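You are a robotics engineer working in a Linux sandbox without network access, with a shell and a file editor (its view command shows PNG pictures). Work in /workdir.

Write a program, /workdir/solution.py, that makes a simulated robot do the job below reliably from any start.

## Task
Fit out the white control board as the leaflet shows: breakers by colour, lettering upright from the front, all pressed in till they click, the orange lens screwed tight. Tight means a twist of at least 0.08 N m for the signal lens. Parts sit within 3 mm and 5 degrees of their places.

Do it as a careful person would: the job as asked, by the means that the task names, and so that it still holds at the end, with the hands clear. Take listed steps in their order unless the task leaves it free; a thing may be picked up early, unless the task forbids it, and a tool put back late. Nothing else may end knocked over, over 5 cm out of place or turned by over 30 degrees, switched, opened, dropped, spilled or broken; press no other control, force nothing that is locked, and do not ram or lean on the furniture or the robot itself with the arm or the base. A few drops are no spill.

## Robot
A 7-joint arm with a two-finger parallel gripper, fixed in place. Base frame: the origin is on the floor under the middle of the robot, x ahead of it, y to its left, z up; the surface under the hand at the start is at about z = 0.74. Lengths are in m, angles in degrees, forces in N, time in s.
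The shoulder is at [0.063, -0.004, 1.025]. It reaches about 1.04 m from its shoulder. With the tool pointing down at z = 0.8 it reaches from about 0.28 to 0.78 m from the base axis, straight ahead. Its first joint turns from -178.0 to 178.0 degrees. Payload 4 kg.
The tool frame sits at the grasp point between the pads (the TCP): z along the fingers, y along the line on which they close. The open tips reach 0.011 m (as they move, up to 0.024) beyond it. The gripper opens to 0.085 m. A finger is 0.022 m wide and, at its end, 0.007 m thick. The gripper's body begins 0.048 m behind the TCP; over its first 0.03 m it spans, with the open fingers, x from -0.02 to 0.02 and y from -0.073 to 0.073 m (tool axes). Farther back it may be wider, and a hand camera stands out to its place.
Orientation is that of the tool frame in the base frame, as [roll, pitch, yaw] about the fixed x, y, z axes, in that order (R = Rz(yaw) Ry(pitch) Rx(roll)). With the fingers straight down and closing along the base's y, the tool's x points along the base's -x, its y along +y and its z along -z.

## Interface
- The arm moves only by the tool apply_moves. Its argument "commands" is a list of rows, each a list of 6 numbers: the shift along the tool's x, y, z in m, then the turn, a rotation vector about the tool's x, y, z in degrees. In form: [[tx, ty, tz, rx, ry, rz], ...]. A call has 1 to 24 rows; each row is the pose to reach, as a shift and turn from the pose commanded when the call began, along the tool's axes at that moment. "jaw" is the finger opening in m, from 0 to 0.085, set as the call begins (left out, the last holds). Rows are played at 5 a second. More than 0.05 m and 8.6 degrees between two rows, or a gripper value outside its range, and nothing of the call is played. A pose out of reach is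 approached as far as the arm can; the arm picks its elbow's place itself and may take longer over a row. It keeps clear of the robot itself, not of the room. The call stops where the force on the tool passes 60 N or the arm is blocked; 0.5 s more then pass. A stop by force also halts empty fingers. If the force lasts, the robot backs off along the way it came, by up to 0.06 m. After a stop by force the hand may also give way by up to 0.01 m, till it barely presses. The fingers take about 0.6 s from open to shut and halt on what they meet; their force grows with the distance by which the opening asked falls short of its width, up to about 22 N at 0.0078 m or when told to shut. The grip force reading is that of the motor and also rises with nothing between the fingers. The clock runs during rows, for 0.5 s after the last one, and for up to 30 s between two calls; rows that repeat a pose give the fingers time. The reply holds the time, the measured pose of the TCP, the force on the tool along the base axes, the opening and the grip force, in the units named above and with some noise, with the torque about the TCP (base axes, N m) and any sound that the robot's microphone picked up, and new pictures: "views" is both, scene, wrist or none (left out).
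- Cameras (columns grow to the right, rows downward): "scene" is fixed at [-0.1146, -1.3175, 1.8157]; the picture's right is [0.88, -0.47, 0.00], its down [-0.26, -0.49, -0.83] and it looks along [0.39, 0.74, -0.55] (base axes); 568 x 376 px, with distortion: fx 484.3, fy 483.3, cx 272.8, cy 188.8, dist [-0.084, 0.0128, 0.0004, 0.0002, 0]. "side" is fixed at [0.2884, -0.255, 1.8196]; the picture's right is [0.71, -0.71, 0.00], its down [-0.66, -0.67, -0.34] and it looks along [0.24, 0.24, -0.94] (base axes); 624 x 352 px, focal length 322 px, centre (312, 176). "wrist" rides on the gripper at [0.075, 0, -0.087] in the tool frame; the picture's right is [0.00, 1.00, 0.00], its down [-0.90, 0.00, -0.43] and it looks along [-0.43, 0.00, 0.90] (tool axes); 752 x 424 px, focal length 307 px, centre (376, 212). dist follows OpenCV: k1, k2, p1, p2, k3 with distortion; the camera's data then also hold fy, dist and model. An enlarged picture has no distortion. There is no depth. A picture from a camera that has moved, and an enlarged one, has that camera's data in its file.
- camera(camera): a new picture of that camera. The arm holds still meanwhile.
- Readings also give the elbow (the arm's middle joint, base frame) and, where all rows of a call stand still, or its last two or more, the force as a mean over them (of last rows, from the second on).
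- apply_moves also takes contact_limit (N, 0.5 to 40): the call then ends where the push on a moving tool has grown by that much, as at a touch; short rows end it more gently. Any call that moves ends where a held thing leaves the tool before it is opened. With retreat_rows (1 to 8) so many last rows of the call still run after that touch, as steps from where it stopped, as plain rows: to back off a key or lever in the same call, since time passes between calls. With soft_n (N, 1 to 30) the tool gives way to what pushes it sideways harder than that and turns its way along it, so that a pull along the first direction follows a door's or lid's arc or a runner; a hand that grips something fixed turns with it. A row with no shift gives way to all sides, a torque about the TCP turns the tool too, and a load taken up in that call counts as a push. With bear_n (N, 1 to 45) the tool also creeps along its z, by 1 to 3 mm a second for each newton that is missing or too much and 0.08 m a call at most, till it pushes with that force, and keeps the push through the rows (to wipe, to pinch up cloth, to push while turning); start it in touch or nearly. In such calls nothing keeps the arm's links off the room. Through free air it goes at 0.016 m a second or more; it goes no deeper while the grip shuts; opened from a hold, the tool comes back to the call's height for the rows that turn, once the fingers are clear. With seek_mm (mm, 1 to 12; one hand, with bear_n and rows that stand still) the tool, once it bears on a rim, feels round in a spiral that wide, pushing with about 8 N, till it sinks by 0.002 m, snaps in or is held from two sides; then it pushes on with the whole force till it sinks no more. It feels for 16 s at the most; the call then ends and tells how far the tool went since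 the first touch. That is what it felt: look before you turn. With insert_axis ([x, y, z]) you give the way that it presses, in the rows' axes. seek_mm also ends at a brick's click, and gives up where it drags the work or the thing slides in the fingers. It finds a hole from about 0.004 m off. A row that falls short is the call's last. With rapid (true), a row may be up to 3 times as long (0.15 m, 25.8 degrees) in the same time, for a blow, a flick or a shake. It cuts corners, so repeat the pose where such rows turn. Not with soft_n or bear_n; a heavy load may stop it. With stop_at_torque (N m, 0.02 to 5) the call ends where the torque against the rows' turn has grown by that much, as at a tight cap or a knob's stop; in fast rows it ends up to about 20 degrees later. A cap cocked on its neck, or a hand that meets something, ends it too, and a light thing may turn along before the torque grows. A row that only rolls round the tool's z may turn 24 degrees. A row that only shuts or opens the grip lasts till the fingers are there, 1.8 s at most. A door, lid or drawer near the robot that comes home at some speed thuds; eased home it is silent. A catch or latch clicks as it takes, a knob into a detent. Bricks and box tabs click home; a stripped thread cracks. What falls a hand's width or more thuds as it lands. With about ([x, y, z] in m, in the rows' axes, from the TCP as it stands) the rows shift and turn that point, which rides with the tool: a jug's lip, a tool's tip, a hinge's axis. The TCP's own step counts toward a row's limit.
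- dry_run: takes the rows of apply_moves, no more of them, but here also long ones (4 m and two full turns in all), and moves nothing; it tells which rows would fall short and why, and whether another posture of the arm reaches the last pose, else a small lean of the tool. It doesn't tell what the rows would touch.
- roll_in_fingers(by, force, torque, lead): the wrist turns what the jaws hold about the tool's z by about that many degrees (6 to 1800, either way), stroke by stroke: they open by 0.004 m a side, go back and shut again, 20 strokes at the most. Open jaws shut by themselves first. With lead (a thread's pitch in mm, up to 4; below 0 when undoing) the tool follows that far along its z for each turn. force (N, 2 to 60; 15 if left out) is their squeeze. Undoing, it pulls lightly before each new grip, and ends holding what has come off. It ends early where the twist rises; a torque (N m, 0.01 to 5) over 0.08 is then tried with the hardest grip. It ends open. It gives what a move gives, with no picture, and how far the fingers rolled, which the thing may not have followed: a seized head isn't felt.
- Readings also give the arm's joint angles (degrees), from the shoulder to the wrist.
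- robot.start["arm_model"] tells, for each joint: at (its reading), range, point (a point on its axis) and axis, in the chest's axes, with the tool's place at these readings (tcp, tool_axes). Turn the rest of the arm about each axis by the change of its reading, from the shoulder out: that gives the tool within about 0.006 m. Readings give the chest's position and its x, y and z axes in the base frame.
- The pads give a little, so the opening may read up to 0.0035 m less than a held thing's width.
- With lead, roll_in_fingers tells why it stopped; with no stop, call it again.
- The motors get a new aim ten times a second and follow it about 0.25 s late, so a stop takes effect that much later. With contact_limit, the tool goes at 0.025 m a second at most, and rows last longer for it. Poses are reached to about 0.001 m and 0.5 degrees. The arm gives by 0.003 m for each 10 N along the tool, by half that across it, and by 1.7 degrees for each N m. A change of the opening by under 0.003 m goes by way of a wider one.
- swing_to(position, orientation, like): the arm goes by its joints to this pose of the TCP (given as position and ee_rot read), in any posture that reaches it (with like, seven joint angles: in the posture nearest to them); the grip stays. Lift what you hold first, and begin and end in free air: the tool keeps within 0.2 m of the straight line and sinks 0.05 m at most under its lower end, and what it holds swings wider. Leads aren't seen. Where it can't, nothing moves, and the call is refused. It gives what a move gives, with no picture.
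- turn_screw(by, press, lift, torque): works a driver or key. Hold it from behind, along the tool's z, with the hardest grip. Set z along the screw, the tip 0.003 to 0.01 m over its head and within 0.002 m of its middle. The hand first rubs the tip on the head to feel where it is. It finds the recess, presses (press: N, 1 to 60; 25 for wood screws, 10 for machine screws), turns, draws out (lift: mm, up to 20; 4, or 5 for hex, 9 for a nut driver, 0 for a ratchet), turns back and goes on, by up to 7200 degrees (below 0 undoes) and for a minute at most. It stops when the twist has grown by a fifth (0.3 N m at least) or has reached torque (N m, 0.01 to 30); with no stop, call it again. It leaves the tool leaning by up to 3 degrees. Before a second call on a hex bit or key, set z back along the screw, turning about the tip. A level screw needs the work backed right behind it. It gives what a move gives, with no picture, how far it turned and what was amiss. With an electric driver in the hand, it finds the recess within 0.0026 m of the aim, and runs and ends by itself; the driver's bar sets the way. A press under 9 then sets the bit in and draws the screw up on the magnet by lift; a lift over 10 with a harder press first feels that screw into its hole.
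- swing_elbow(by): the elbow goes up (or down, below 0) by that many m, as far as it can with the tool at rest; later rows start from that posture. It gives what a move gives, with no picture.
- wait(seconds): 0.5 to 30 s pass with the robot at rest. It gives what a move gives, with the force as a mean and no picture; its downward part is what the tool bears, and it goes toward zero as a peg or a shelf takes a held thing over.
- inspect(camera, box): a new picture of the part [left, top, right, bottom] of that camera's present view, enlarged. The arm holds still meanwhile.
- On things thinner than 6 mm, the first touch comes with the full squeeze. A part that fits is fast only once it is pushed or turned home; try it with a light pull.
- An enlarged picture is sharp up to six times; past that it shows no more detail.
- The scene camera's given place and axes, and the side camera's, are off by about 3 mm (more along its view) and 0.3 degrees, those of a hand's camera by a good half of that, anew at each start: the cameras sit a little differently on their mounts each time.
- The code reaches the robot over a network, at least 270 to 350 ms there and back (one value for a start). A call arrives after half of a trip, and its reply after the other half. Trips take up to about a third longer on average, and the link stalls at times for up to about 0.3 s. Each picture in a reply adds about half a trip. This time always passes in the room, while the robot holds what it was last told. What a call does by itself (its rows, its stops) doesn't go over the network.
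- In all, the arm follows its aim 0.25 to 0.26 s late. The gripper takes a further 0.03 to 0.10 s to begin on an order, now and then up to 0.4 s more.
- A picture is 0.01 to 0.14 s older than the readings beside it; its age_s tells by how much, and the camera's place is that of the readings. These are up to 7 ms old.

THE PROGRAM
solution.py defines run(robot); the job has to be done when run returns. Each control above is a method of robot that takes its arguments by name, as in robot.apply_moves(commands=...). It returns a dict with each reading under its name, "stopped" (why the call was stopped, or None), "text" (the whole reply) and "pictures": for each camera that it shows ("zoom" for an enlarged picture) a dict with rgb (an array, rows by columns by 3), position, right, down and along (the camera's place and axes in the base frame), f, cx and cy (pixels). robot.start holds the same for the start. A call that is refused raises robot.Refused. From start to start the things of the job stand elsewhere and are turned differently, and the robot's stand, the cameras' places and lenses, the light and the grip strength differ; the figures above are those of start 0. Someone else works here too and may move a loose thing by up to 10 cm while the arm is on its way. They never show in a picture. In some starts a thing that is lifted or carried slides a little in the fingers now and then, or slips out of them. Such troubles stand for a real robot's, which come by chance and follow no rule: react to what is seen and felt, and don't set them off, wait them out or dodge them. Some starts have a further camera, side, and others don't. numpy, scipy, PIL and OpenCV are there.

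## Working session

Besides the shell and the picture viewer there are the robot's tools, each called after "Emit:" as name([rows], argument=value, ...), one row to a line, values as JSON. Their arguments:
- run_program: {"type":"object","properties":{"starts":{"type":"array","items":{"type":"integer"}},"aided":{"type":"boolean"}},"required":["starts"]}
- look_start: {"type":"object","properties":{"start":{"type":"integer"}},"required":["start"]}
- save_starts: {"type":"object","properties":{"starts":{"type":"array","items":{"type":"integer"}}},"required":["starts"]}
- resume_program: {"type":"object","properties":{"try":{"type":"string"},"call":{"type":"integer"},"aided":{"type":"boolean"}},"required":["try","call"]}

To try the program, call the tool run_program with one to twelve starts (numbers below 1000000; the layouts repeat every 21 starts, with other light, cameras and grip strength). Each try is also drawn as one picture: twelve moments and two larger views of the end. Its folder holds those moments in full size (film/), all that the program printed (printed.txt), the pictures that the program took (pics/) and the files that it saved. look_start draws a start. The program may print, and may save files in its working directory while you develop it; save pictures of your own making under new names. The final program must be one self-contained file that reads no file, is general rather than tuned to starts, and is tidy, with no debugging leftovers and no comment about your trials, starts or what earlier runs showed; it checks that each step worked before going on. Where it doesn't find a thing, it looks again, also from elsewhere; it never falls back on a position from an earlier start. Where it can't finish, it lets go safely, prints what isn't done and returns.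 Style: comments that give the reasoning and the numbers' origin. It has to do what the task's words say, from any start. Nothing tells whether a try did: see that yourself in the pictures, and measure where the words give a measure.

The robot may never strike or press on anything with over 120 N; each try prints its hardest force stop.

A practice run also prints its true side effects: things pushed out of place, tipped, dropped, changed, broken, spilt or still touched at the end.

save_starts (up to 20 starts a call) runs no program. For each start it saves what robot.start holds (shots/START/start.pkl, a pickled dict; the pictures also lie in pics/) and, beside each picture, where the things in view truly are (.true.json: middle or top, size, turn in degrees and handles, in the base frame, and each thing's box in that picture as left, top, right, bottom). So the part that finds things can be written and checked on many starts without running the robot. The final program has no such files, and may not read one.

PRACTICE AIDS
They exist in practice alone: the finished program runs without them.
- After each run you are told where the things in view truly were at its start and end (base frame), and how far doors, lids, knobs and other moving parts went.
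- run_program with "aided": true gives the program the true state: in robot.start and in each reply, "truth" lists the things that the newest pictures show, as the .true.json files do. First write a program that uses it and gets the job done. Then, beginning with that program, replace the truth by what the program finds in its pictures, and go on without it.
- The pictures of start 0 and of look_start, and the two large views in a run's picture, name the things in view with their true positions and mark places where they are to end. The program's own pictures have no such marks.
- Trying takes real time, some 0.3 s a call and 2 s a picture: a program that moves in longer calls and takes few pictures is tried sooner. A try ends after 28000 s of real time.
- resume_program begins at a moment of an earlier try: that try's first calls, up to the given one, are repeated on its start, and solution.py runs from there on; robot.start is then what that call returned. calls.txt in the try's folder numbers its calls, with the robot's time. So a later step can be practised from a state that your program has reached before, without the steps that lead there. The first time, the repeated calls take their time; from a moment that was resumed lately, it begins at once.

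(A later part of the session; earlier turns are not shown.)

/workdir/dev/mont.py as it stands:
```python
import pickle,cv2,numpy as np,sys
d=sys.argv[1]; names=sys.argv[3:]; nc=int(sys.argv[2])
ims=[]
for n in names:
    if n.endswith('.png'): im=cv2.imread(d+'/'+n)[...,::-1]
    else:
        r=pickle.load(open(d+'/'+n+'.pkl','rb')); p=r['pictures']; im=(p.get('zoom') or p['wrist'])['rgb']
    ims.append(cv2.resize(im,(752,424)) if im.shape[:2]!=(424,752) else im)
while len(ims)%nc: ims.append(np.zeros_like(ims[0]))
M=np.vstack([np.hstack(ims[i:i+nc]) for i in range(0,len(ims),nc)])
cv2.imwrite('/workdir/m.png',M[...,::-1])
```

```bash
cd /workdir; cat > dev/base.py <<'E'
import numpy as np, cv2, pickle, time
from scipy.spatial.transform import Rotation as Rot
D0=np.diag([-1.,1,-1])
def rz(a): return Rot.from_euler('z',a,degrees=True).as_matrix()
def rv(v): return Rot.from_rotvec(v,degrees=True).as_matrix()
def pose_of(r):
    return np.array(r['position'],float), Rot.from_euler('xyz', r['ee_rot'], degrees=True).as_matrix()
def down(yaw=0, pitch=0):
    # tool down, closing along base y at yaw 0; pitch>0 tips the fingers away from the camera side
    return (Rot.from_euler('z',yaw,degrees=True)*Rot.from_euler('y',-pitch,degrees=True)).as_matrix() @ D0
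def split(p,R):
    z=R[:,2]; ax=np.cross([0,0,-1.],z); s=np.linalg.norm(ax)
    lean=ax/s*np.degrees(np.arctan2(s,-z[2])) if s>1e-9 else np.zeros(3)
    Q=rv(-lean)@R@D0
    yaw=np.degrees(np.arctan2(Q[1,0],Q[0,0]))
    w=p-0.31*z; az=np.degrees(np.arctan2(w[1],w[0]-0.06))
    return lean,(yaw-az)%360-360+az
class Arm:
    def __init__(s, robot):
        s.r=robot; s.last=robot.start; s.p,s.R=pose_of(robot.start)
        l,y=split(s.p,s.R)
        if robot.start['joint angles'][6]>0 and y<-180: y+=360
        if robot.start['joint angles'][6]<0 and y>-180: y-=360
        s.yaw=y
    def go(s,p,R=None,step=0.048,ang=8.3,hold=0,views='none',**kw):
        p=np.array(p,float); R=s.R if R is None else R
        p0=s.p.copy(); l0,y0=split(s.p,s.R); y0+=360*round((s.yaw-y0)/360); l1,y1=split(p,R)
        n=int(max(1,np.ceil(np.linalg.norm(p-p0)/step),np.ceil(np.hypot(np.linalg.norm(l1-l0),y1-y0)*1.03/ang)))
        path=[(p0+(p-p0)*t, rv(l0+(l1-l0)*t)@rz(y0+(y1-y0)*t)@D0,y0+(y1-y0)*t) for t in np.arange(1,n+1)/n]
        path+=[path[-1]]*hold
        while path:
            part,path=path[:20],path[20:]
            rows=[[float(x) for x in list(s.R.T@(q-s.p))+list(Rot.from_matrix(s.R.T@Q).as_rotvec(degrees=True))] for q,Q,_ in part]
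            s.last=s.r.apply_moves(commands=rows,views=views,**kw)
            s.p,s.R=pose_of(s.last); s.yaw=part[-1][2]
            if s.last['stopped']:
                print('STOP',s.last['stopped']); return s.last
        print('go',np.round(p,3),round(y1),'err mm',np.round((s.p-p)*1e3,1),np.round(Rot.from_matrix(s.R@R.T).as_rotvec(degrees=True),1),s.last['joint angles'])
        return s.last
    def save(s,r,name):
        pickle.dump(dict(r,pose=s.last),open(name+'.pkl','wb'))
def proj(c,P):
    d=np.array(P,float)-c['position']; z=d@c['along']
    return np.stack([c['cx']+c['f']*(d@c['right'])/z, c['cy']+c['f']*(d@c['down'])/z],-1)
CAMP=np.array([0.075,0,-0.087]); CAMA=np.array([-0.4297,0,0.9029]); CAMD=np.array([-0.9029,0,-0.4297]); CAMR=np.array([0,1.,0])
def look(a,P,R,dist,zoom,name,v=150):
    # put P on pixel (376,v) at the given distance, and zoom on it
    ray=CAMA+CAMD*(v-212)/306.8; ray/=np.linalg.norm(ray)
    a.go(np.array(P)-R@(CAMP+ray*dist),R,hold=1)
    w,h=376/zoom,212/zoom
    r=a.r.inspect(camera='wrist',box=[376-w,v-h,376+w,v+h]); a.save(r,name); return r
E
cat > dev/e1.py <<'E'
def run(robot):
    a=Arm(robot)
    a.go([0.5,0.01,1.0],down(-90))
    look(a,[0.62,0.01,0.755],down(-90,-14),0.32,1.45,'b0')
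    look(a,[0.62,0.01,0.755],down(-180,-14),0.30,1.45,'b1')
    look(a,[0.62,0.01,0.755],down(-270,-14),0.32,1.45,'b2')
    look(a,[0.55,0.01,0.765],down(-270,25),0.22,2.5,'b3')
    look(a,[0.55,0.01,0.765],down(-180,-14),0.22,2.5,'b4')
    look(a,[0.70,-0.125,0.765],down(-300,30),0.2,6,'s0')
    look(a,[0.70,-0.125,0.765],down(-270,-14),0.2,6,'s1')
    look(a,[0.665,-0.333,0.77],down(-60,30),0.2,6,'l0')
    look(a,[0.748,-0.265,0.761],down(-60,10),0.2,4,'r0')
    look(a,[0.474,-0.401,0.757],down(-90,5),0.2,6,'v0')
    look(a,[0.512,-0.285,0.77],down(-100,30),0.2,4,'k0')
    look(a,[0.613,0.283,0.763],down(-60,5),0.2,4,'c0')
    look(a,[0.683,0.381,0.763],down(0,10),0.2,3.5,'p0')
E
cat dev/base.py dev/e1.py > solution.py
```

```text
(no output)
```

Emit:
run_program(starts=[0], aided=true)

```text
start 0: the program ran to its end; ended at 50 s after 28 calls; force stops 0; side effects: none; picture: runs/007_start0/film.png
truly, at the start (base frame, m): orange breaker middle [0.512, 0.245, 0.77], turned -90.0 degrees; green breaker middle [0.512, -0.265, 0.77], turned -90.0 degrees; yellow breaker middle [0.512, 0.365, 0.77], turned -90.0 degrees; orange breaker middle [0.512, -0.305, 0.77], turned -90.0 degrees; orange breaker middle [0.512, 0.325, 0.77], turned -90.0 degrees; yellow breaker middle [0.512, -0.345, 0.77], turned -90.0 degrees; green breaker middle [0.512, 0.285, 0.77], turned -90.0 degrees; orange breaker middle [0.512, -0.225, 0.77], turned -90.0 degrees; speed controller middle [0.58, 0.362, 0.763], turned 11.0 degrees; speed controller middle [0.613, 0.283, 0.763], turned -4.0 degrees; speed controller middle [0.665, -0.422, 0.758], turned -79.0 degrees; speed controller middle [0.758, -0.368, 0.763], turned 1.0 degrees; robot computer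 middle [0.683, 0.381, 0.763], turned -143.0 degrees; voltage regulator middle [0.474, -0.401, 0.757], turned 179.0 degrees; robot radio middle [0.748, -0.265, 0.761], turned -63.0 degrees; signal lens middle [0.665, -0.333, 0.77], turned 16.0 degrees
truly, at the end (base frame, m): orange breaker middle [0.512, 0.245, 0.77], turned -90.0 degrees; green breaker middle [0.512, -0.265, 0.77], turned -90.0 degrees; yellow breaker middle [0.512, 0.365, 0.77], turned -90.0 degrees; orange breaker middle [0.512, -0.305, 0.77], turned -90.0 degrees; orange breaker middle [0.512, 0.325, 0.77], turned -90.0 degrees; yellow breaker middle [0.512, -0.345, 0.77], turned -90.0 degrees; green breaker middle [0.512, 0.285, 0.77], turned -90.0 degrees; orange breaker middle [0.512, -0.225, 0.77], turned -90.0 degrees; speed controller middle [0.58, 0.362, 0.763], turned 11.0 degrees; speed controller middle [0.613, 0.283, 0.763], turned -4.0 degrees; speed controller middle [0.665, -0.422, 0.758], turned -79.0 degrees; speed controller middle [0.758, -0.368, 0.763], turned 1.0 degrees; robot computer middle [0.683, 0.381, 0.763], turned -143.0 degrees; voltage regulator middle [0.474, -0.401, 0.757], turned 179.0 degrees; robot radio middle [0.748, -0.265, 0.761], turned -63.0 degrees; signal lens middle [0.665, -0.333, 0.77], turned 16.0 degrees
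go [0.5  0.01 1.  ] -90 err mm [-0.5 -1.2 -0.7] [-0.1 -0.1 -0.1] [12.0, 20.2, 15.3, 91.0, -5.5, 69.5, 94.3]
go [ 0.62  -0.042  0.972] -90 err mm [-0.2  0.9  0.3] [-0.   0.2  0.2] [-6.5, 39.6, 10.6, 64.7, -20.5, 80.8, 109.3]
go [0.568 0.01  0.952] -180 err mm [ 0.7  0.4 -0.2] [ 0.3 -0.1 -0.2] [27.6, 25.5, 38.0, 98.8, -23.0, 48.4, 19.0]
go [0.62  0.062 0.972] -270 err mm [-0.1  0.4  0.3] [ 0.  -0.1  0.1] [40.9, 50.3, 64.1, 65.2, -30.2, 84.5, -77.0]
go [ 0.55  -0.024  0.889] -270 err mm [-0.3  0.3  0.9] [-0.2 -0.2 -0.1] [9.6, 44.3, 46.9, 89.6, -52.6, 80.5, -38.0]
go [0.498 0.01  0.882] -180 err mm [ 0.4 -0.4  0.2] [0.2 0.5 0.1] [29.4, 24.3, 37.7, 117.1, -30.0, 32.9, 28.1]
go [ 0.685 -0.151  0.871] -300 err mm [-0.9 -0.3  0.4] [-0.2  0.1 -0.1] [-9.3, 57.3, 42.2, 64.8, -65.1, 82.2, -63.9]
go [ 0.7   -0.073  0.862] -270 err mm [0.5 0.5 0.5] [-0.3 -0.3  0.1] [21.3, 62.9, 58.3, 56.6, -36.6, 75.9, -67.9]
go [ 0.65  -0.307  0.876] -60 err mm [-1.1 -0.3  0.1] [0.  0.1 0.1] [-10.7, 43.4, 14.0, 83.8, 18.3, 31.8, 125.4]
go [ 0.752 -0.272  0.871] -60 err mm [-0.5 -0.8  0.5] [ 0.  -0.1 -0.2] [-18.4, 67.0, 2.7, 25.2, 4.1, 80.2, 138.7]
go [ 0.474 -0.418  0.866] -90 err mm [0.5 1.  0.1] [-0.1 -0.3  0.1] [-39.9, 44.1, 6.5, 75.1, -1.3, 57.2, 135.2]
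go [ 0.517 -0.255  0.876] -100 err mm [ 0.3 -0.6 -1.3] [-0.2  0.  -0.2] [5.9, 40.8, 28.9, 94.3, 16.1, 46.5, 85.1]
go [0.622 0.268 0.872] -60 err mm [0.4 0.3 2.2] [ 0.1  0.1 -0. ] [28.8, 50.7, 2.3, 59.5, 3.3, 69.6, 91.5]
go [0.691 0.381 0.873] 0 err mm [-1.5 -0.7  0.3] [ 0.2 -0.  -0.1] [31.4, 63.8, -7.7, 32.7, 12.7, 75.6, 143.4]
```

```bash
cd /workdir; python3 dev/mont.py runs/007_start0 2 b0 b1 b2 b3 b4 s0; cp m.png m1.png;  python3 dev/mont.py runs/007_start0 2 s1 l0 r0 v0 k0 c0 p0; python3 -c "
import pickle
r=pickle.load(open('runs/007_start0/k0.pkl','rb')); print(r['pose']['text']); print(r['pose'].keys()); print(r['truth'][:3])"
```

```text
time: 42.8
position: [0.5176, -0.2555, 0.8747]
ee_rot: [-180.0, 30.2, 79.8]
force: [0.1, 0.0, 0.2]
moment: [0.0, 0.01, 0.01]
opening: 0.0853
grasp_force: 0.0
joint angles: [5.9, 40.8, 28.9, 94.3, 16.1, 46.5, 85.1]
elbow: [0.3376, 0.0208, 1.3417]
joints allow a turn about the tool's z of: [330.0, -110.0]
chest position: [-0.0, -0.0001, 1.0249]
chest axes: [[1.0, 0.0001, 0.0], [-0.0001, 1.0, 0.0], [0.0, 0.0, 1.0]]
dict_keys(['stopped', 'text', 'time', 'position', 'ee_rot', 'force', 'moment', 'opening', 'grasp_force', 'joint angles', 'elbow', "joints allow a turn about the tool's z of", 'chest position', 'chest axes', 'truth', 'pictures'])
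[{'name': 'orange breaker', 'centre': [0.512, 0.245, 0.77], 'size': [0.01, 0.03, 0.034], 'yaw': -90.0, 'tilt': 0, 'foot_top_z': [0.753, 0.787]}, {'name': 'green breaker', 'centre': [0.512, -0.265, 0.77], 'size': [0.01, 0.03, 0.034], 'yaw': -90.0, 'tilt': 0, 'foot_top_z': [0.753, 0.787]}, {'name': 'yellow breaker', 'centre': [0.512, 0.365, 0.77], 'size': [0.01, 0.03, 0.034], 'yaw': -90.0, 'tilt': 0, 'foot_top_z': [0.753, 0.787]}]
```

View /workdir/m1.png

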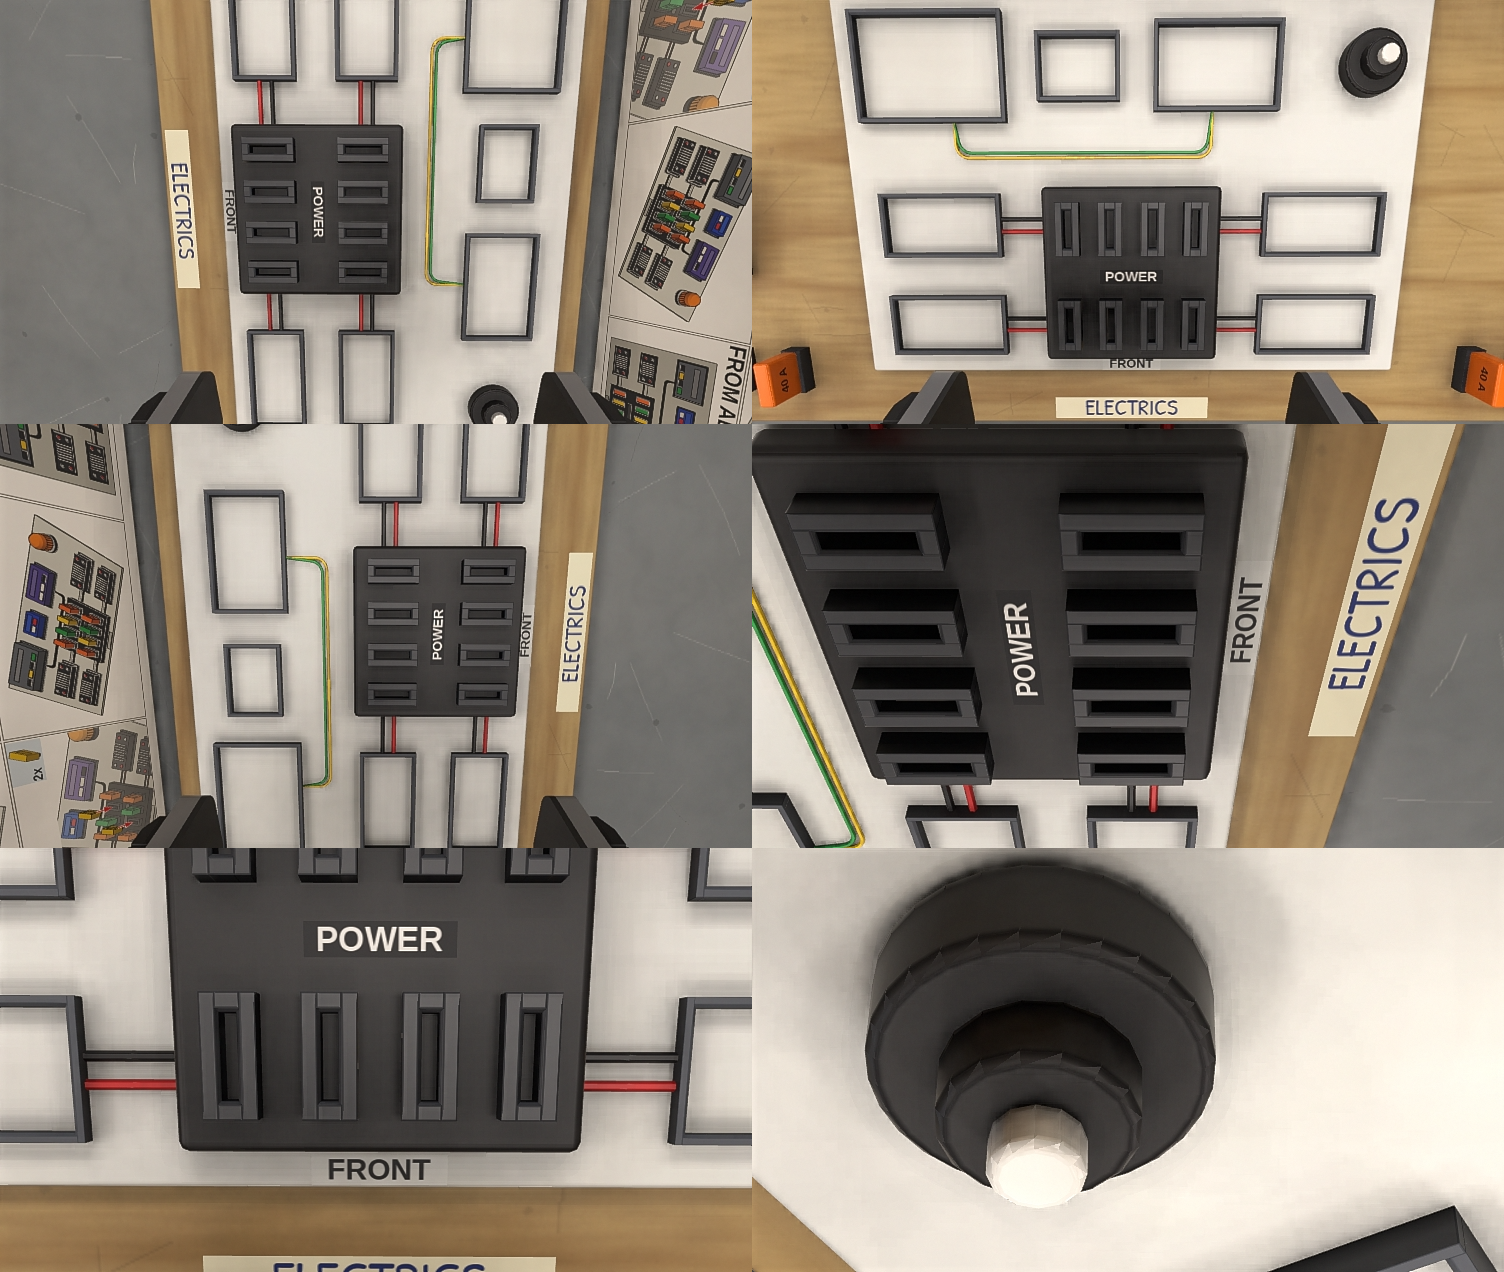

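View /workdir/m.png

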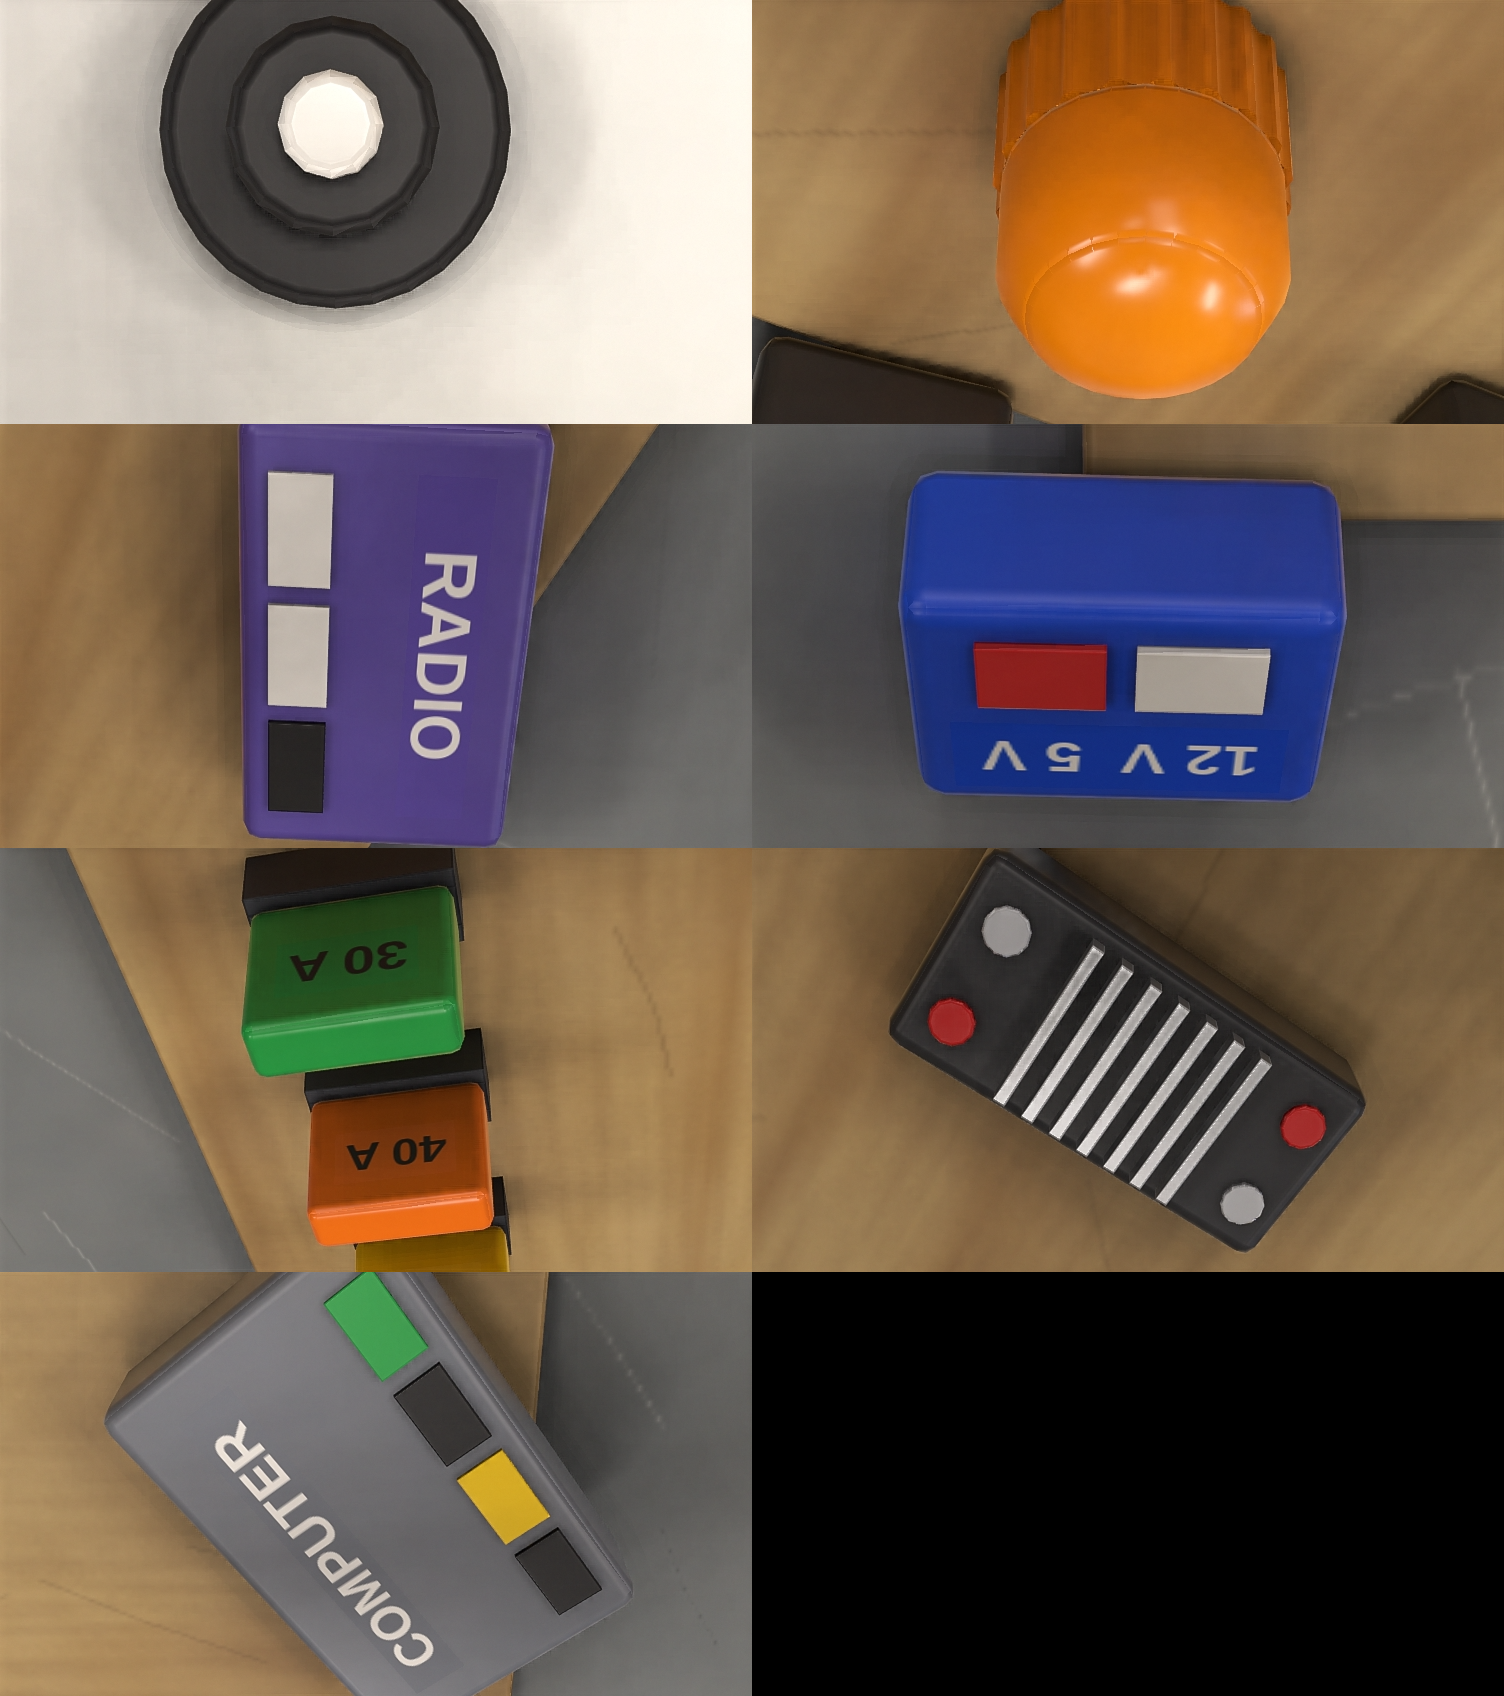

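```bash
cd /workdir; cat > dev/tri.py <<'E'
import pickle,numpy as np,cv2
def L(d,n):
    r=pickle.load(open(f'/workdir/runs/{d}/{n}.pkl','rb')); p=r['pictures']; return p.get('zoom') or p['wrist']
def ray(c,uv):
    d=c['along']+c['right']*(uv[0]-c['cx'])/c['f']+c['down']*(uv[1]-c['cy'])/c['f']; return d/np.linalg.norm(d)
def tri(*obs):
    A=np.zeros((3,3));b=np.zeros(3)
    for c,uv in obs:
        d=ray(c,uv);M=np.eye(3)-np.outer(d,d);A+=M;b+=M@c['position']
    return np.linalg.solve(A,b)
def onz(c,uv,z):
    d=ray(c,uv); return c['position']+d*(z-c['position'][2])/d[2]
def proj(c,P):
    d=np.array(P,float)-c['position']; z=d@c['along']
    return np.stack([c['cx']+c['f']*(d@c['right'])/z, c['cy']+c['f']*(d@c['down'])/z],-1)
E
cd dev; python3 -c "
from tri import *
np.set_printoptions(precision=4,suppress=True)
d='007_start0'
b0,b1,b2,b3,b4,s0,s1=[L(d,n) for n in 'b0 b1 b2 b3 b4 s0 s1'.split()]
# POWER text
print('power',tri((b0,(318,211)),(b1,(379,276)),(b2,(437,210)),(b3,(270,226)),(b4,(379,91))))
print('front',tri((b1,(379,363)),(b3,(494,195)),(b4,(379,321))))
print('slot corner',tri((b3,(311,110)),(b4,(501,145))), tri((b3,(451,110)),(b4,(563,272))))
for z in (0.76,):
  for n,uv in dict(comp=[(94,9),(250,9),(255,123),(107,123)],reg=[(283,30),(367,30),(367,101),(286,101)],rad=[(403,18),(533,18),(527,111),(402,111)],sc=[(126,194),(249,194),(251,256),(132,256)],sc2=[(138,295),(254,295),(255,353),(143,353)],sc3=[(510,193),(635,193),(629,255),(508,255)],pw=[(290,187),(469,187),(464,358),(295,358)],plate=[(122,369),(638,369)]).items():
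    print(n,[onz(b1,p,z)[:2] for p in uv])
print('bulb',tri((s0,(286,320)),(s1,(331,124))))
print(onz(s1,(161,124),0.765),onz(s1,(510,124),0.765))
"
```

```text
power [0.5805 0.0086 0.7709]
front [0.5175 0.0081 0.7577]
slot corner [ 0.5671 -0.0249  0.7674] [ 0.5349 -0.0383  0.7892]
comp [array([0.7407, 0.1776]), array([0.7401, 0.0844]), array([0.676 , 0.0851]), array([0.6764, 0.1778])]
reg [array([0.7287, 0.0652]), array([0.7284, 0.0147]), array([0.6885, 0.015 ]), array([0.6888, 0.0651])]
rad [array([ 0.7348, -0.0069]), array([ 0.7343, -0.0845]), array([ 0.6822, -0.0842]), array([ 0.6826, -0.0067])]
sc [array([0.6332, 0.1709]), array([0.6329, 0.0915]), array([0.593 , 0.0926]), array([0.5933, 0.1715])]
sc2 [array([0.567 , 0.1704]), array([0.5667, 0.0921]), array([0.5259, 0.0938]), array([0.5261, 0.1714])]
sc3 [array([ 0.6328, -0.0764]), array([ 0.6325, -0.1565]), array([ 0.5927, -0.157 ]), array([ 0.593 , -0.0773])]
pw [array([0.6371, 0.0648]), array([ 0.6367, -0.05  ]), array([ 0.5219, -0.0508]), array([0.5222, 0.0662])]
plate [array([0.5145, 0.1874]), array([ 0.5136, -0.1718])]
bulb [ 0.7056 -0.1345  0.7833]
[ 0.7244 -0.1355  0.765 ] [ 0.6875 -0.1355  0.765 ]
```

```bash
cd /workdir/dev; cat > ba.py <<'E'
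from tri import *
from scipy.optimize import least_squares
from scipy.spatial.transform import Rotation as Rot
np.set_printoptions(precision=2,suppress=True,linewidth=150)
d='007_start0'
V=[L(d,n) for n in 'b0 b1 b2 b3 b4'.split()]+[L('006_start0',n) for n in 'b0 b1 b2 b3 f0'.split()]
def corr(c,x):
    A=np.stack([c['right'],c['down'],c['along']],1); 
    u,_,vt=np.linalg.svd(A); A=u@vt
    p=c['position']+A@x[:3]*1e-3; A=A@Rot.from_rotvec(x[3:6],degrees=True).as_matrix()
    return dict(c,position=p,right=A[:,0],down=A[:,1],along=A[:,2])
# rectangles: cx,cy,hx,hy (outer)
R0=np.array([[78,121,31.5,45.5],[78,30,19.5,25.5],[78,-56,25.5,38.5],[-17,122,20.5,38.5],[-84,122,20.5,38.5],[-17,-126,20.5,38.5],[-84,-126,20.5,38.5],[-50,-2,55,55]],float)
x0=np.r_[np.zeros(6),757,763,771,3,1.5,R0.ravel()]
def pts(x,c):
    zb,zt,zp,w,ch=x[6:11]; R=x[11:].reshape(-1,4); out=[]
    cam=c['position']*1e3-[630,10,0]
    for k,r in enumerate(R):
        for ax in (0,1):
            for sg in (-1,1):
                n=np.zeros(3);n[ax]=sg; t=np.zeros(3);t[1-ax]=1
                s=np.linspace(-.7,.7,10)*R0[k,3-ax]
                P=np.r_[r[:2],0]+n*r[2+ax]+s[:,None]*t
                facing=(cam-np.r_[R0[k,:2],0]-n*R0[k,2+ax])@n>0
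                if k==7:
                    if not facing: out.append((P+[0,0,zp-0.7],t,n,k))
                    continue
                out.append((P+[0,0,zb if facing else zt],t,n,k))
                out.append((P-n*w+[0,0,zt-ch if facing else zb],t,-n,k))
    return [np.vstack([o[0] for o in out])*1e-3+[.63,.01,0],np.vstack([np.tile(o[1],(10,1)) for o in out]),np.vstack([np.tile(o[2],(10,1)) for o in out])]
x=x0.copy()
for it,reach in enumerate([14,10,6,4,3,3]):
    obs=[]
    for c in V:
        cc=corr(c,x); P,T,N=pts(x,c); uv=proj(cc,P); t=proj(cc,P+T*1e-3)-uv; t/=np.linalg.norm(t,axis=1)[:,None]
        n=np.c_[-t[:,1],t[:,0]]; n*=np.sign(((proj(cc,P+N*1e-3)-uv)*n).sum(1))[:,None]
        g=cv2.GaussianBlur(c['rgb'].astype(np.float32).mean(2),(0,0),0.7)
        s=np.arange(-reach,reach+.01,.25); Q=(uv[:,None]+n[:,None]*s[None,:,None]).astype(np.float32)-0.5
        pr=cv2.remap(g,Q[...,0],Q[...,1],cv2.INTER_CUBIC); gr=pr[:,4:]-pr[:,:-4]; k=gr.argmax(1)
        ok=(gr.max(1)>30)&(uv[:,0]>5)&(uv[:,0]<747)&(uv[:,1]>5)&(uv[:,1]<419)
        obs.append((ok,uv+n*s[k+2][:,None],n))
    def res(x):
        return np.concatenate([((proj(corr(c,x),pts(x,c)[0])-q)*n).sum(1)[ok] for c,(ok,q,n) in zip(V,obs)]+[(x-x0)*0.02])
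    r=least_squares(res,x,loss='cauchy',f_scale=max(.5,reach/5)); x=r.x
    print(it,np.median(np.abs(r.fun)),len(r.fun),x[:11])
print(x[11:].reshape(-1,4))
np.save('he0.npy',x[:6])
for c,(ok,q,n) in zip(V,obs):
    e=((proj(corr(c,x),pts(x,c)[0])-q)*n).sum(1)[ok]; print(ok.sum(),np.median(np.abs(e)),np.median(e))
E
time python3 ba.py
```

```text
0 0.1723223340807699 2505 [ -0.41  -0.78   2.06  -0.15  -0.09  -0.1  758.48 764.4  770.34   2.93   1.  ]
1 0.22176156247767226 2510 [ -0.54  -0.82   2.12  -0.15  -0.07  -0.09 758.44 764.38 770.3    2.93   0.97]
2 0.23319886952950242 2501 [ -0.5   -0.79   2.12  -0.15  -0.07  -0.1  758.45 764.39 770.2    2.93   0.96]
3 0.2383162608666106 2497 [ -0.51  -0.74   2.04  -0.14  -0.07  -0.09 758.45 764.39 770.19   2.93   0.97]
4 0.23668963859143682 2497 [ -0.51  -0.73   2.01  -0.14  -0.07  -0.1  758.46 764.41 770.18   2.93   0.96]
5 0.2423394975296131 2496 [ -0.51  -0.68   1.96  -0.13  -0.07  -0.1  758.46 764.41 770.22   2.93   0.97]
[[  76.44  120.76   31.29   45.24]
 [  76.5    30.74   19.3    25.31]
 [  76.64  -53.28   25.27   38.31]
 [ -17.58  120.72   20.32   38.25]
 [ -83.67  120.72   20.3    38.22]
 [ -17.49 -123.5    20.32   38.42]
 [ -83.66 -123.56   20.31   38.45]
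 [ -49.53   -1.29   55.74   55.76]]
437 0.24727759087943027 -0.002268038367479923
591 0.24478862118752068 0.0020671202075165204
449 0.23507785166631961 0.0007396624029784197
82 0.2765914790165147 0.0046062361159792285
85 0.23717725991960195 -0.006468201629645034
577 0.01964040918098665 -0.002233342045986497
52 0.7537032215220424 -0.24482435445622341
69 1.2318714017888097 0.8018180232740724
46 0.24251861791497364 -0.12110425752135137
65 0.24973745687284837 -0.005673455043856459
real	0m35.948s
user	0m36.983s
sys	0m0.152s
```

```bash
cd /workdir/dev; cat >> tri.py <<'E'
from scipy.spatial.transform import Rotation as Rot
def corr(c,x):
    A=np.stack([c['right'],c['down'],c['along']],1); 
    u,_,vt=np.linalg.svd(A); A=u@vt
    p=c['position']+A@x[:3]*1e-3; A=A@Rot.from_rotvec(x[3:6],degrees=True).as_matrix()
    return dict(c,position=p,right=A[:,0],down=A[:,1],along=A[:,2])
def rect(c,z,x0,x1,y0,y1,res=1e-4):
    X,Y=np.meshgrid(np.arange(x1,x0,-res),np.arange(y1,y0,-res),indexing='ij')
    uv=(proj(c,np.stack([X,Y,X*0+z],-1))-0.5).astype(np.float32)
    return cv2.remap(c['rgb'],uv[...,0],uv[...,1],cv2.INTER_CUBIC)
E
python3 -c "
from tri import *
np.set_printoptions(precision=4,suppress=True)
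he=np.load('he0.npy')
d='007_start0'
b3,b4,s0,s1=[corr(L(d,n),he) for n in 'b3 b4 s0 s1'.split()]
o=[]
for z in (0.776,0.778,0.780):
    a=rect(b3,z,0.525,0.568,-0.04,0.03);b=rect(b4,z,0.525,0.568,-0.04,0.03)
    im=np.hstack([a,b]); im=np.clip(im.astype(float)*2,0,255).astype(np.uint8)
    for k in range(0,im.shape[0],50): im[k,::4]=(255,0,0)
    for k in range(0,im.shape[1],50): im[::4,k]=(255,0,0)
    o.append(im)
cv2.imwrite('../m.png',np.vstack(o)[...,::-1])
print('bulb',tri((s0,(286,320)),(s1,(331,124))))
print('neck',tri((s0,(287,267)),(s1,(333,121))))
print('base',tri((s0,(289,208)),(s1,(335,131))))
for z,a,b in ((0.768,161,510),(0.778,228,438),(0.786,278,383)): print(np.linalg.norm(onz(s1,(a,124),z)-onz(s1,(b,124),z)))
"
```

```text
bulb [ 0.7065 -0.1343  0.7828]
neck [ 0.7064 -0.1349  0.7761]
base [ 0.7066 -0.1344  0.7672]
0.035987255662169385
0.020545545626226337
0.009829325443660743
```

View /workdir/m.png

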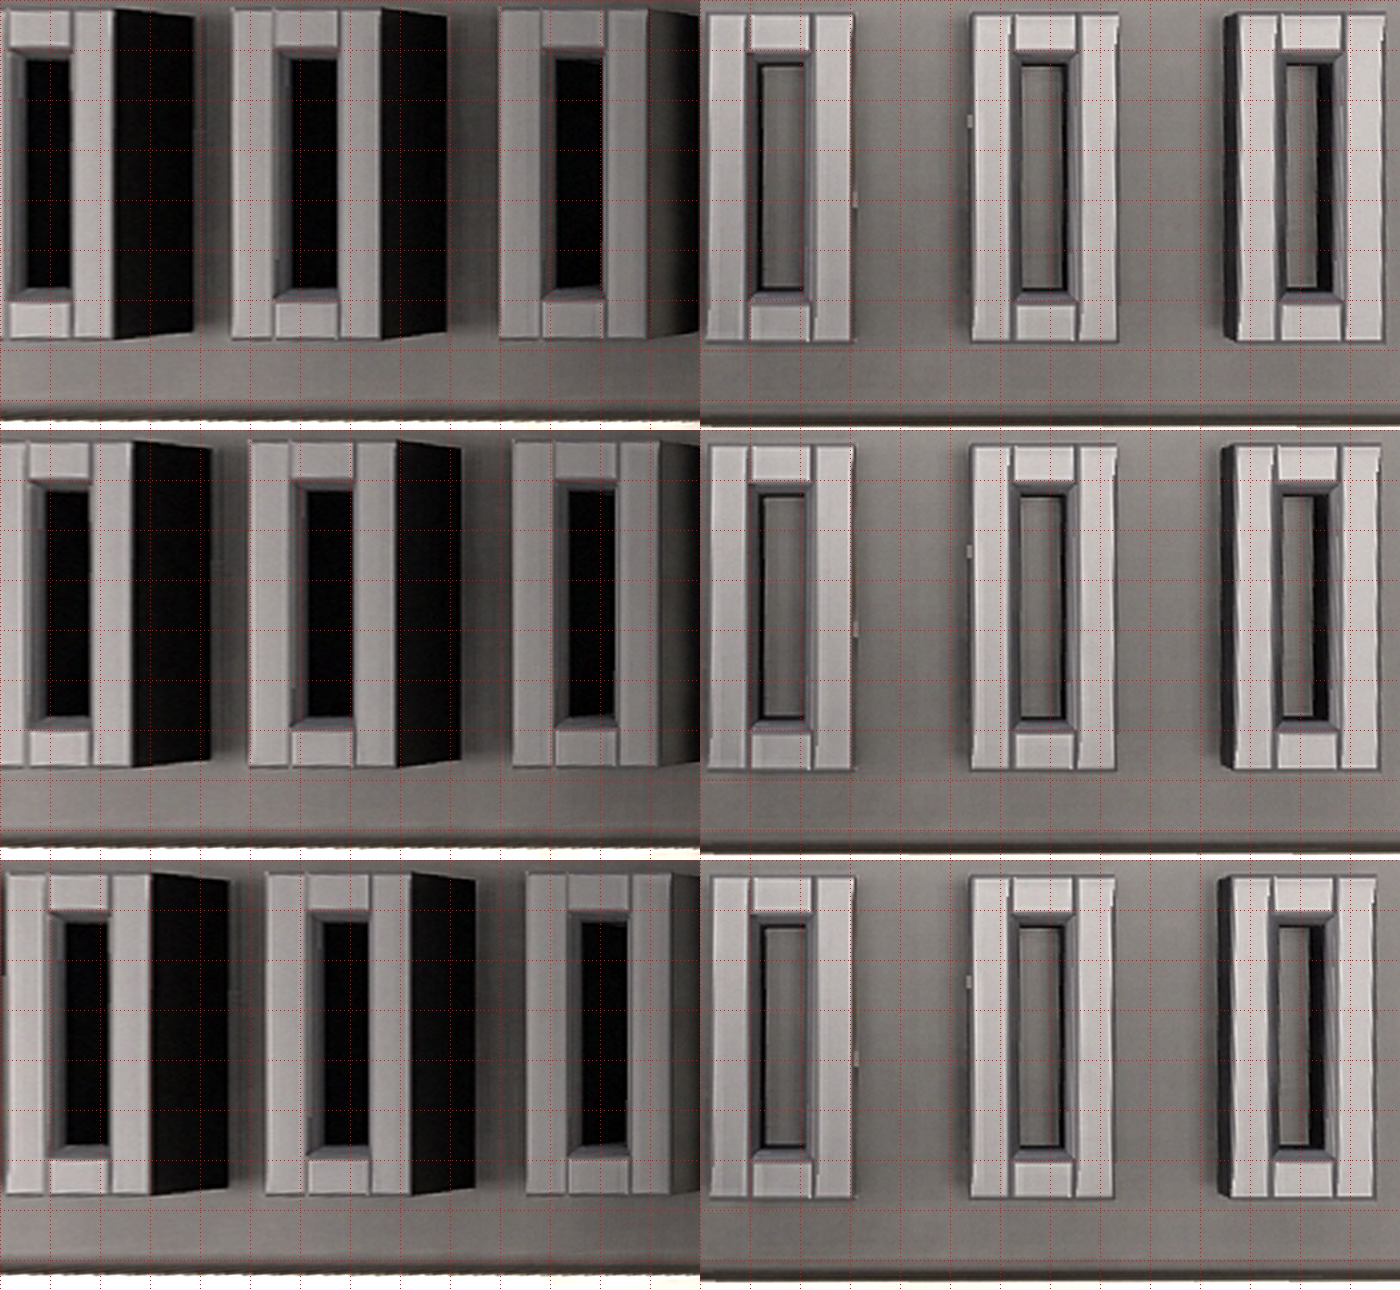

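```bash
cd /workdir; cat > dev/e2.py <<'E'
def show(tag,r):
    ex={k:v for k,v in r.items() if k not in('text','time','position','ee_rot','force','moment','opening','grasp_force','joint angles','elbow','chest position','chest axes','truth','pictures','stopped',"joints allow a turn about the tool's z of")}
    print(tag,r.get('time'),r.get('position'),r.get('ee_rot'),'F',r.get('force'),'M',r.get('moment'),r.get('opening'),r.get('grasp_force'),r['stopped'],ex)
def fine(a,p,R,**kw):
    a.go(p,R,**kw); a.go(p,R)
def tr(r,name,p):
    T=[t for t in r['truth'] if name in t['name']]
    t=min(T,key=lambda t:np.linalg.norm(np.array(t['centre'][:2])-p[:2])); print('   truth',t)
def run(robot):
    a=Arm(robot); B=np.array([0.5805,0.0087,0.7585])
    st=lambda n,**k: robot.apply_moves(commands=[[0]*6]*n,views='none',**k)
    # controller
    P=np.array([0.613,0.283,0.751]); R=down(-184)
    a.go([0.55,0.2,0.95],down(-90))
    a.go(P+[0,0,0.1],R,jaw=0.05); fine(a,P+[0,0,0.033],R)
    show('grip',st(3,jaw=0.0))
    a.go(P+[0,0,0.1],R); show('lift',a.last)
    r=robot.camera(camera='wrist'); a.save(r,'h0'); tr(r,'speed',P)
    Q=B+[0.032,0.122,0]; R=down(-90)
    a.go(Q+[0,0,0.1],R); fine(a,Q+[0,0,0.033+0.009],R)
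    r=robot.inspect(camera='wrist',box=[226,200,526,369]); a.save(r,'h1'); tr(r,'speed',Q)
    for k in range(12):
        r=robot.apply_moves(commands=[[0,0,0.0015,0,0,0]],views='none'); show('push',r)
        if r['force'][2]>35 or r['stopped']: break
    r=robot.camera(camera='wrist'); a.save(r,'h2'); tr(r,'speed',Q)
    a.p,a.R=pose_of(a.last)
    r=robot.apply_moves(commands=[[0,0,-0.003*k,0,0,0] for k in (1,2,3)],views='none'); show('back',r)
    r=robot.apply_moves(commands=[[0,0,-0.003*k,0,0,0] for k in (1,)],views='none'); show('back',r)
    r=st(2,jaw=0.05); show('open',r); a.p,a.R=pose_of(r)
    a.go(Q+[0,0,0.12],R)
    # breaker
    P=np.array([0.512,0.244,0.787]); R=down(-180)
    a.go(P+[0,0,0.08],R,jaw=0.022); fine(a,P+[0,0,0.008],R)
    show('grip',st(3,jaw=0.0))
    a.go(P+[0,0,0.03],R,step=0.01); show('lift',a.last)
    a.go(P+[0,0,0.08],R); show('lift',a.last)
    r=robot.inspect(camera='wrist',box=[226,200,526,369]); a.save(r,'h3'); tr(r,'breaker',P)
    Q=B+[0.03,0.039,0.022]
    a.go(Q+[0,0,0.09],R); fine(a,Q+[0,0,0.034+0.008+0.003],R)
    r=robot.inspect(camera='wrist',box=[226,200,526,369]); a.save(r,'h4'); tr(r,'breaker',Q)
    for k in range(14):
        r=robot.apply_moves(commands=[[0,0,0.0015,0,0,0]],views='none'); show('push',r)
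        if r['force'][2]>30 or r['stopped']: break
    r=robot.camera(camera='wrist'); a.save(r,'h5'); tr(r,'breaker',Q)
    r=st(2,jaw=0.02); show('open',r); a.p,a.R=pose_of(r)
    a.go(Q+[0,0,0.12],R)
    # lens
    P=np.array([0.665,-0.334,0.751]); R=down(-180)
    a.go(P+[0,0,0.15],R,jaw=0.05); fine(a,P+[0,0,0.030],R)
    show('grip',st(3,jaw=0.0))
    a.go(P+[0,0,0.12],R); show('lift',a.last)
    r=robot.inspect(camera='wrist',box=[226,200,526,369]); a.save(r,'h6'); tr(r,'lens',P)
    Q=B+[0.126,-0.143,0]; R=down(-90)
    a.go(Q+[0,0,0.11],R); fine(a,Q+[0,0,0.030+0.032],R)
    r=robot.inspect(camera='wrist',box=[226,200,526,369]); a.save(r,'h7'); tr(r,'lens',Q)
    r=robot.apply_moves(commands=[[0,0,0.004*k,0,0,0] for k in range(1,8)],views='none',contact_limit=5); show('touch',r)
    r=robot.camera(camera='wrist'); a.save(r,'h8'); tr(r,'lens',Q)
    for k in range(12):
        r=robot.apply_moves(commands=[[0,0,0,0,0,15*k] for k in range(1,4)],views='none',bear_n=5,stop_at_torque=0.15); show('turn',r)
        if r['stopped'] or k==3: break
    for k in range(2):
        r=robot.roll_in_fingers(by=720,force=20,torque=0.15,lead=3); show('roll',r); print(r['text'])
    r=robot.camera(camera='wrist'); a.save(r,'h9'); tr(r,'lens',Q)
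    r=robot.apply_moves(commands=[[0,0,-0.04*k,0,0,0] for k in range(1,4)],views='none',jaw=0.05)
E
cat dev/base.py dev/e2.py > solution.py
```

```text
(no output)
```

Emit:
run_program(starts=[0], aided=true)

```text
start 0: the program ran to its end; ended at 163 s after 76 calls; force stops 0; side effects: none; picture: runs/008_start0/film.png
truly, at the start (base frame, m): orange breaker middle [0.512, 0.245, 0.77], turned -90.0 degrees; green breaker middle [0.512, -0.265, 0.77], turned -90.0 degrees; yellow breaker middle [0.512, 0.365, 0.77], turned -90.0 degrees; orange breaker middle [0.512, -0.305, 0.77], turned -90.0 degrees; orange breaker middle [0.512, 0.325, 0.77], turned -90.0 degrees; yellow breaker middle [0.512, -0.345, 0.77], turned -90.0 degrees; green breaker middle [0.512, 0.285, 0.77], turned -90.0 degrees; orange breaker middle [0.512, -0.225, 0.77], turned -90.0 degrees; speed controller middle [0.58, 0.362, 0.763], turned 11.0 degrees; speed controller middle [0.613, 0.283, 0.763], turned -4.0 degrees; speed controller middle [0.665, -0.422, 0.758], turned -79.0 degrees; speed controller middle [0.758, -0.368, 0.763], turned 1.0 degrees; robot computer middle [0.683, 0.381, 0.763], turned -143.0 degrees; voltage regulator middle [0.474, -0.401, 0.757], turned 179.0 degrees; robot radio middle [0.748, -0.265, 0.761], turned -63.0 degrees; signal lens middle [0.665, -0.333, 0.77], turned 16.0 degrees
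truly, at the end (base frame, m): orange breaker middle [0.61, 0.049, 0.791], turned -90.0 degrees; green breaker middle [0.512, -0.265, 0.77], turned -90.0 degrees; yellow breaker middle [0.512, 0.365, 0.77], turned -90.0 degrees; orange breaker middle [0.512, -0.305, 0.77], turned -90.0 degrees; orange breaker middle [0.512, 0.325, 0.77], turned -90.0 degrees; yellow breaker middle [0.512, -0.345, 0.77], turned -90.0 degrees; green breaker middle [0.512, 0.285, 0.77], turned -90.0 degrees; orange breaker middle [0.512, -0.225, 0.77], turned -90.0 degrees; speed controller middle [0.58, 0.362, 0.763], turned 11.0 degrees; speed controller middle [0.613, 0.28, 0.763], turned -11.0 degrees; speed controller middle [0.665, -0.422, 0.758], turned -79.0 degrees; speed controller middle [0.758, -0.368, 0.763], turned 1.0 degrees; robot computer middle [0.683, 0.381, 0.763], turned -143.0 degrees; voltage regulator middle [0.474, -0.402, 0.757], turned 179.0 degrees; robot radio middle [0.748, -0.265, 0.761], turned -63.0 degrees; signal lens middle [0.706, -0.134, 0.79], turned 91.0 degrees
 stopped in row 5: the force on the tool changed by as much as was asked; the commanded pose now lies on the row's line, as far along as the tool got {'stopped in row 5': "the force on the tool changed by as much as was asked; the commanded pose now lies on the row's line, as far along as the tool got"}
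   truth {'name': 'signal lens', 'centre': [0.705, -0.135, 0.798], 'size': [0.032, 0.032, 0.037], 'yaw': 105.0, 'tilt': 0, 'foot_top_z': [0.779, 0.817]}
turn 88.2 [0.7058, -0.1333, 0.8045] [-179.7, 0.4, 44.8] F [1.3, 0.3, 3.5] M [0.18, 0.03, 0.05] 0.031 21.5 None {}
turn 90.2 [0.7057, -0.1335, 0.8042] [-179.9, 0.2, -0.1] F [1.2, 1.7, 4.7] M [0.17, 0.0, 0.02] 0.031 21.9 None {}
turn 92.2 [0.7057, -0.1335, 0.8039] [180.0, 0.3, -45.2] F [-1.3, 2.0, 5.6] M [0.18, -0.17, 0.01] 0.031 22.0 None {}
turn 94.2 [0.7056, -0.1335, 0.8036] [179.8, -0.1, -90.2] F [1.1, 2.0, 3.7] M [0.09, -0.22, 0.02] 0.031 22.1 None {}
roll 148.4 [0.7054, -0.1328, 0.8011] [179.0, 0.3, -52.1] F [0.5, -0.5, 0.6] M [0.0, 0.02, 0.01] 0.0467 0.1 the twist at the wrist rose to the torque asked for {'mean force': [0.05, -0.11, -0.09], 'fingers rolled': 550.0, 'strokes': 6}
time: 148.4
position: [0.7054, -0.1328, 0.8011]
ee_rot: [179.0, 0.3, -52.1]
force: [0.5, -0.5, 0.6]
mean force: [0.05, -0.11, -0.09]
moment: [0.0, 0.02, 0.01]
opening: 0.0467
grasp_force: 0.1
joint angles: [-5.1, 62.1, 17.7, 49.9, -15.9, 70.8, -32.9]
elbow: [0.4278, -0.0383, 1.2187]
chest position: [-0.0, -0.0001, 1.0249]
chest axes: [[1.0, 0.0, 0.0], [0.0, 1.0, 0.0], [0.0, 0.0, 1.0]]
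fingers rolled: 550.0
strokes: 6
stopped: the twist at the wrist rose to the torque asked for
roll 160.6 [0.7055, -0.1329, 0.8013] [179.3, 0.4, -59.1] F [-0.5, -0.6, -0.3] M [0.0, 0.0, -0.03] 0.048 0.1 the twist at the wrist rose to the torque asked for {'mean force': [-0.04, 0.07, -0.16], 'fingers rolled': 2.0, 'strokes': 2}
time: 160.6
position: [0.7055, -0.1329, 0.8013]
ee_rot: [179.3, 0.4, -59.1]
force: [-0.5, -0.6, -0.3]
mean force: [-0.04, 0.07, -0.16]
moment: [0.0, 0.0, -0.03]
opening: 0.048
grasp_force: 0.1
joint angles: [-4.9, 62.1, 18.7, 50.1, -17.2, 70.8, -39.1]
elbow: [0.4317, -0.0376, 1.2204]
chest position: [-0.0, -0.0001, 1.0249]
chest axes: [[1.0, 0.0, 0.0], [0.0, 1.0, 0.0], [0.0, 0.0, 1.0]]
fingers rolled: 2.0
strokes: 2
stopped: the twist at the wrist rose to the torque asked for
   truth {'name': 'signal lens', 'centre': [0.706, -0.134, 0.79], 'size': [0.032, 0.032, 0.037], 'yaw': 91.0, 'tilt': 0, 'foot_top_z': [0.772, 0.809]}
```

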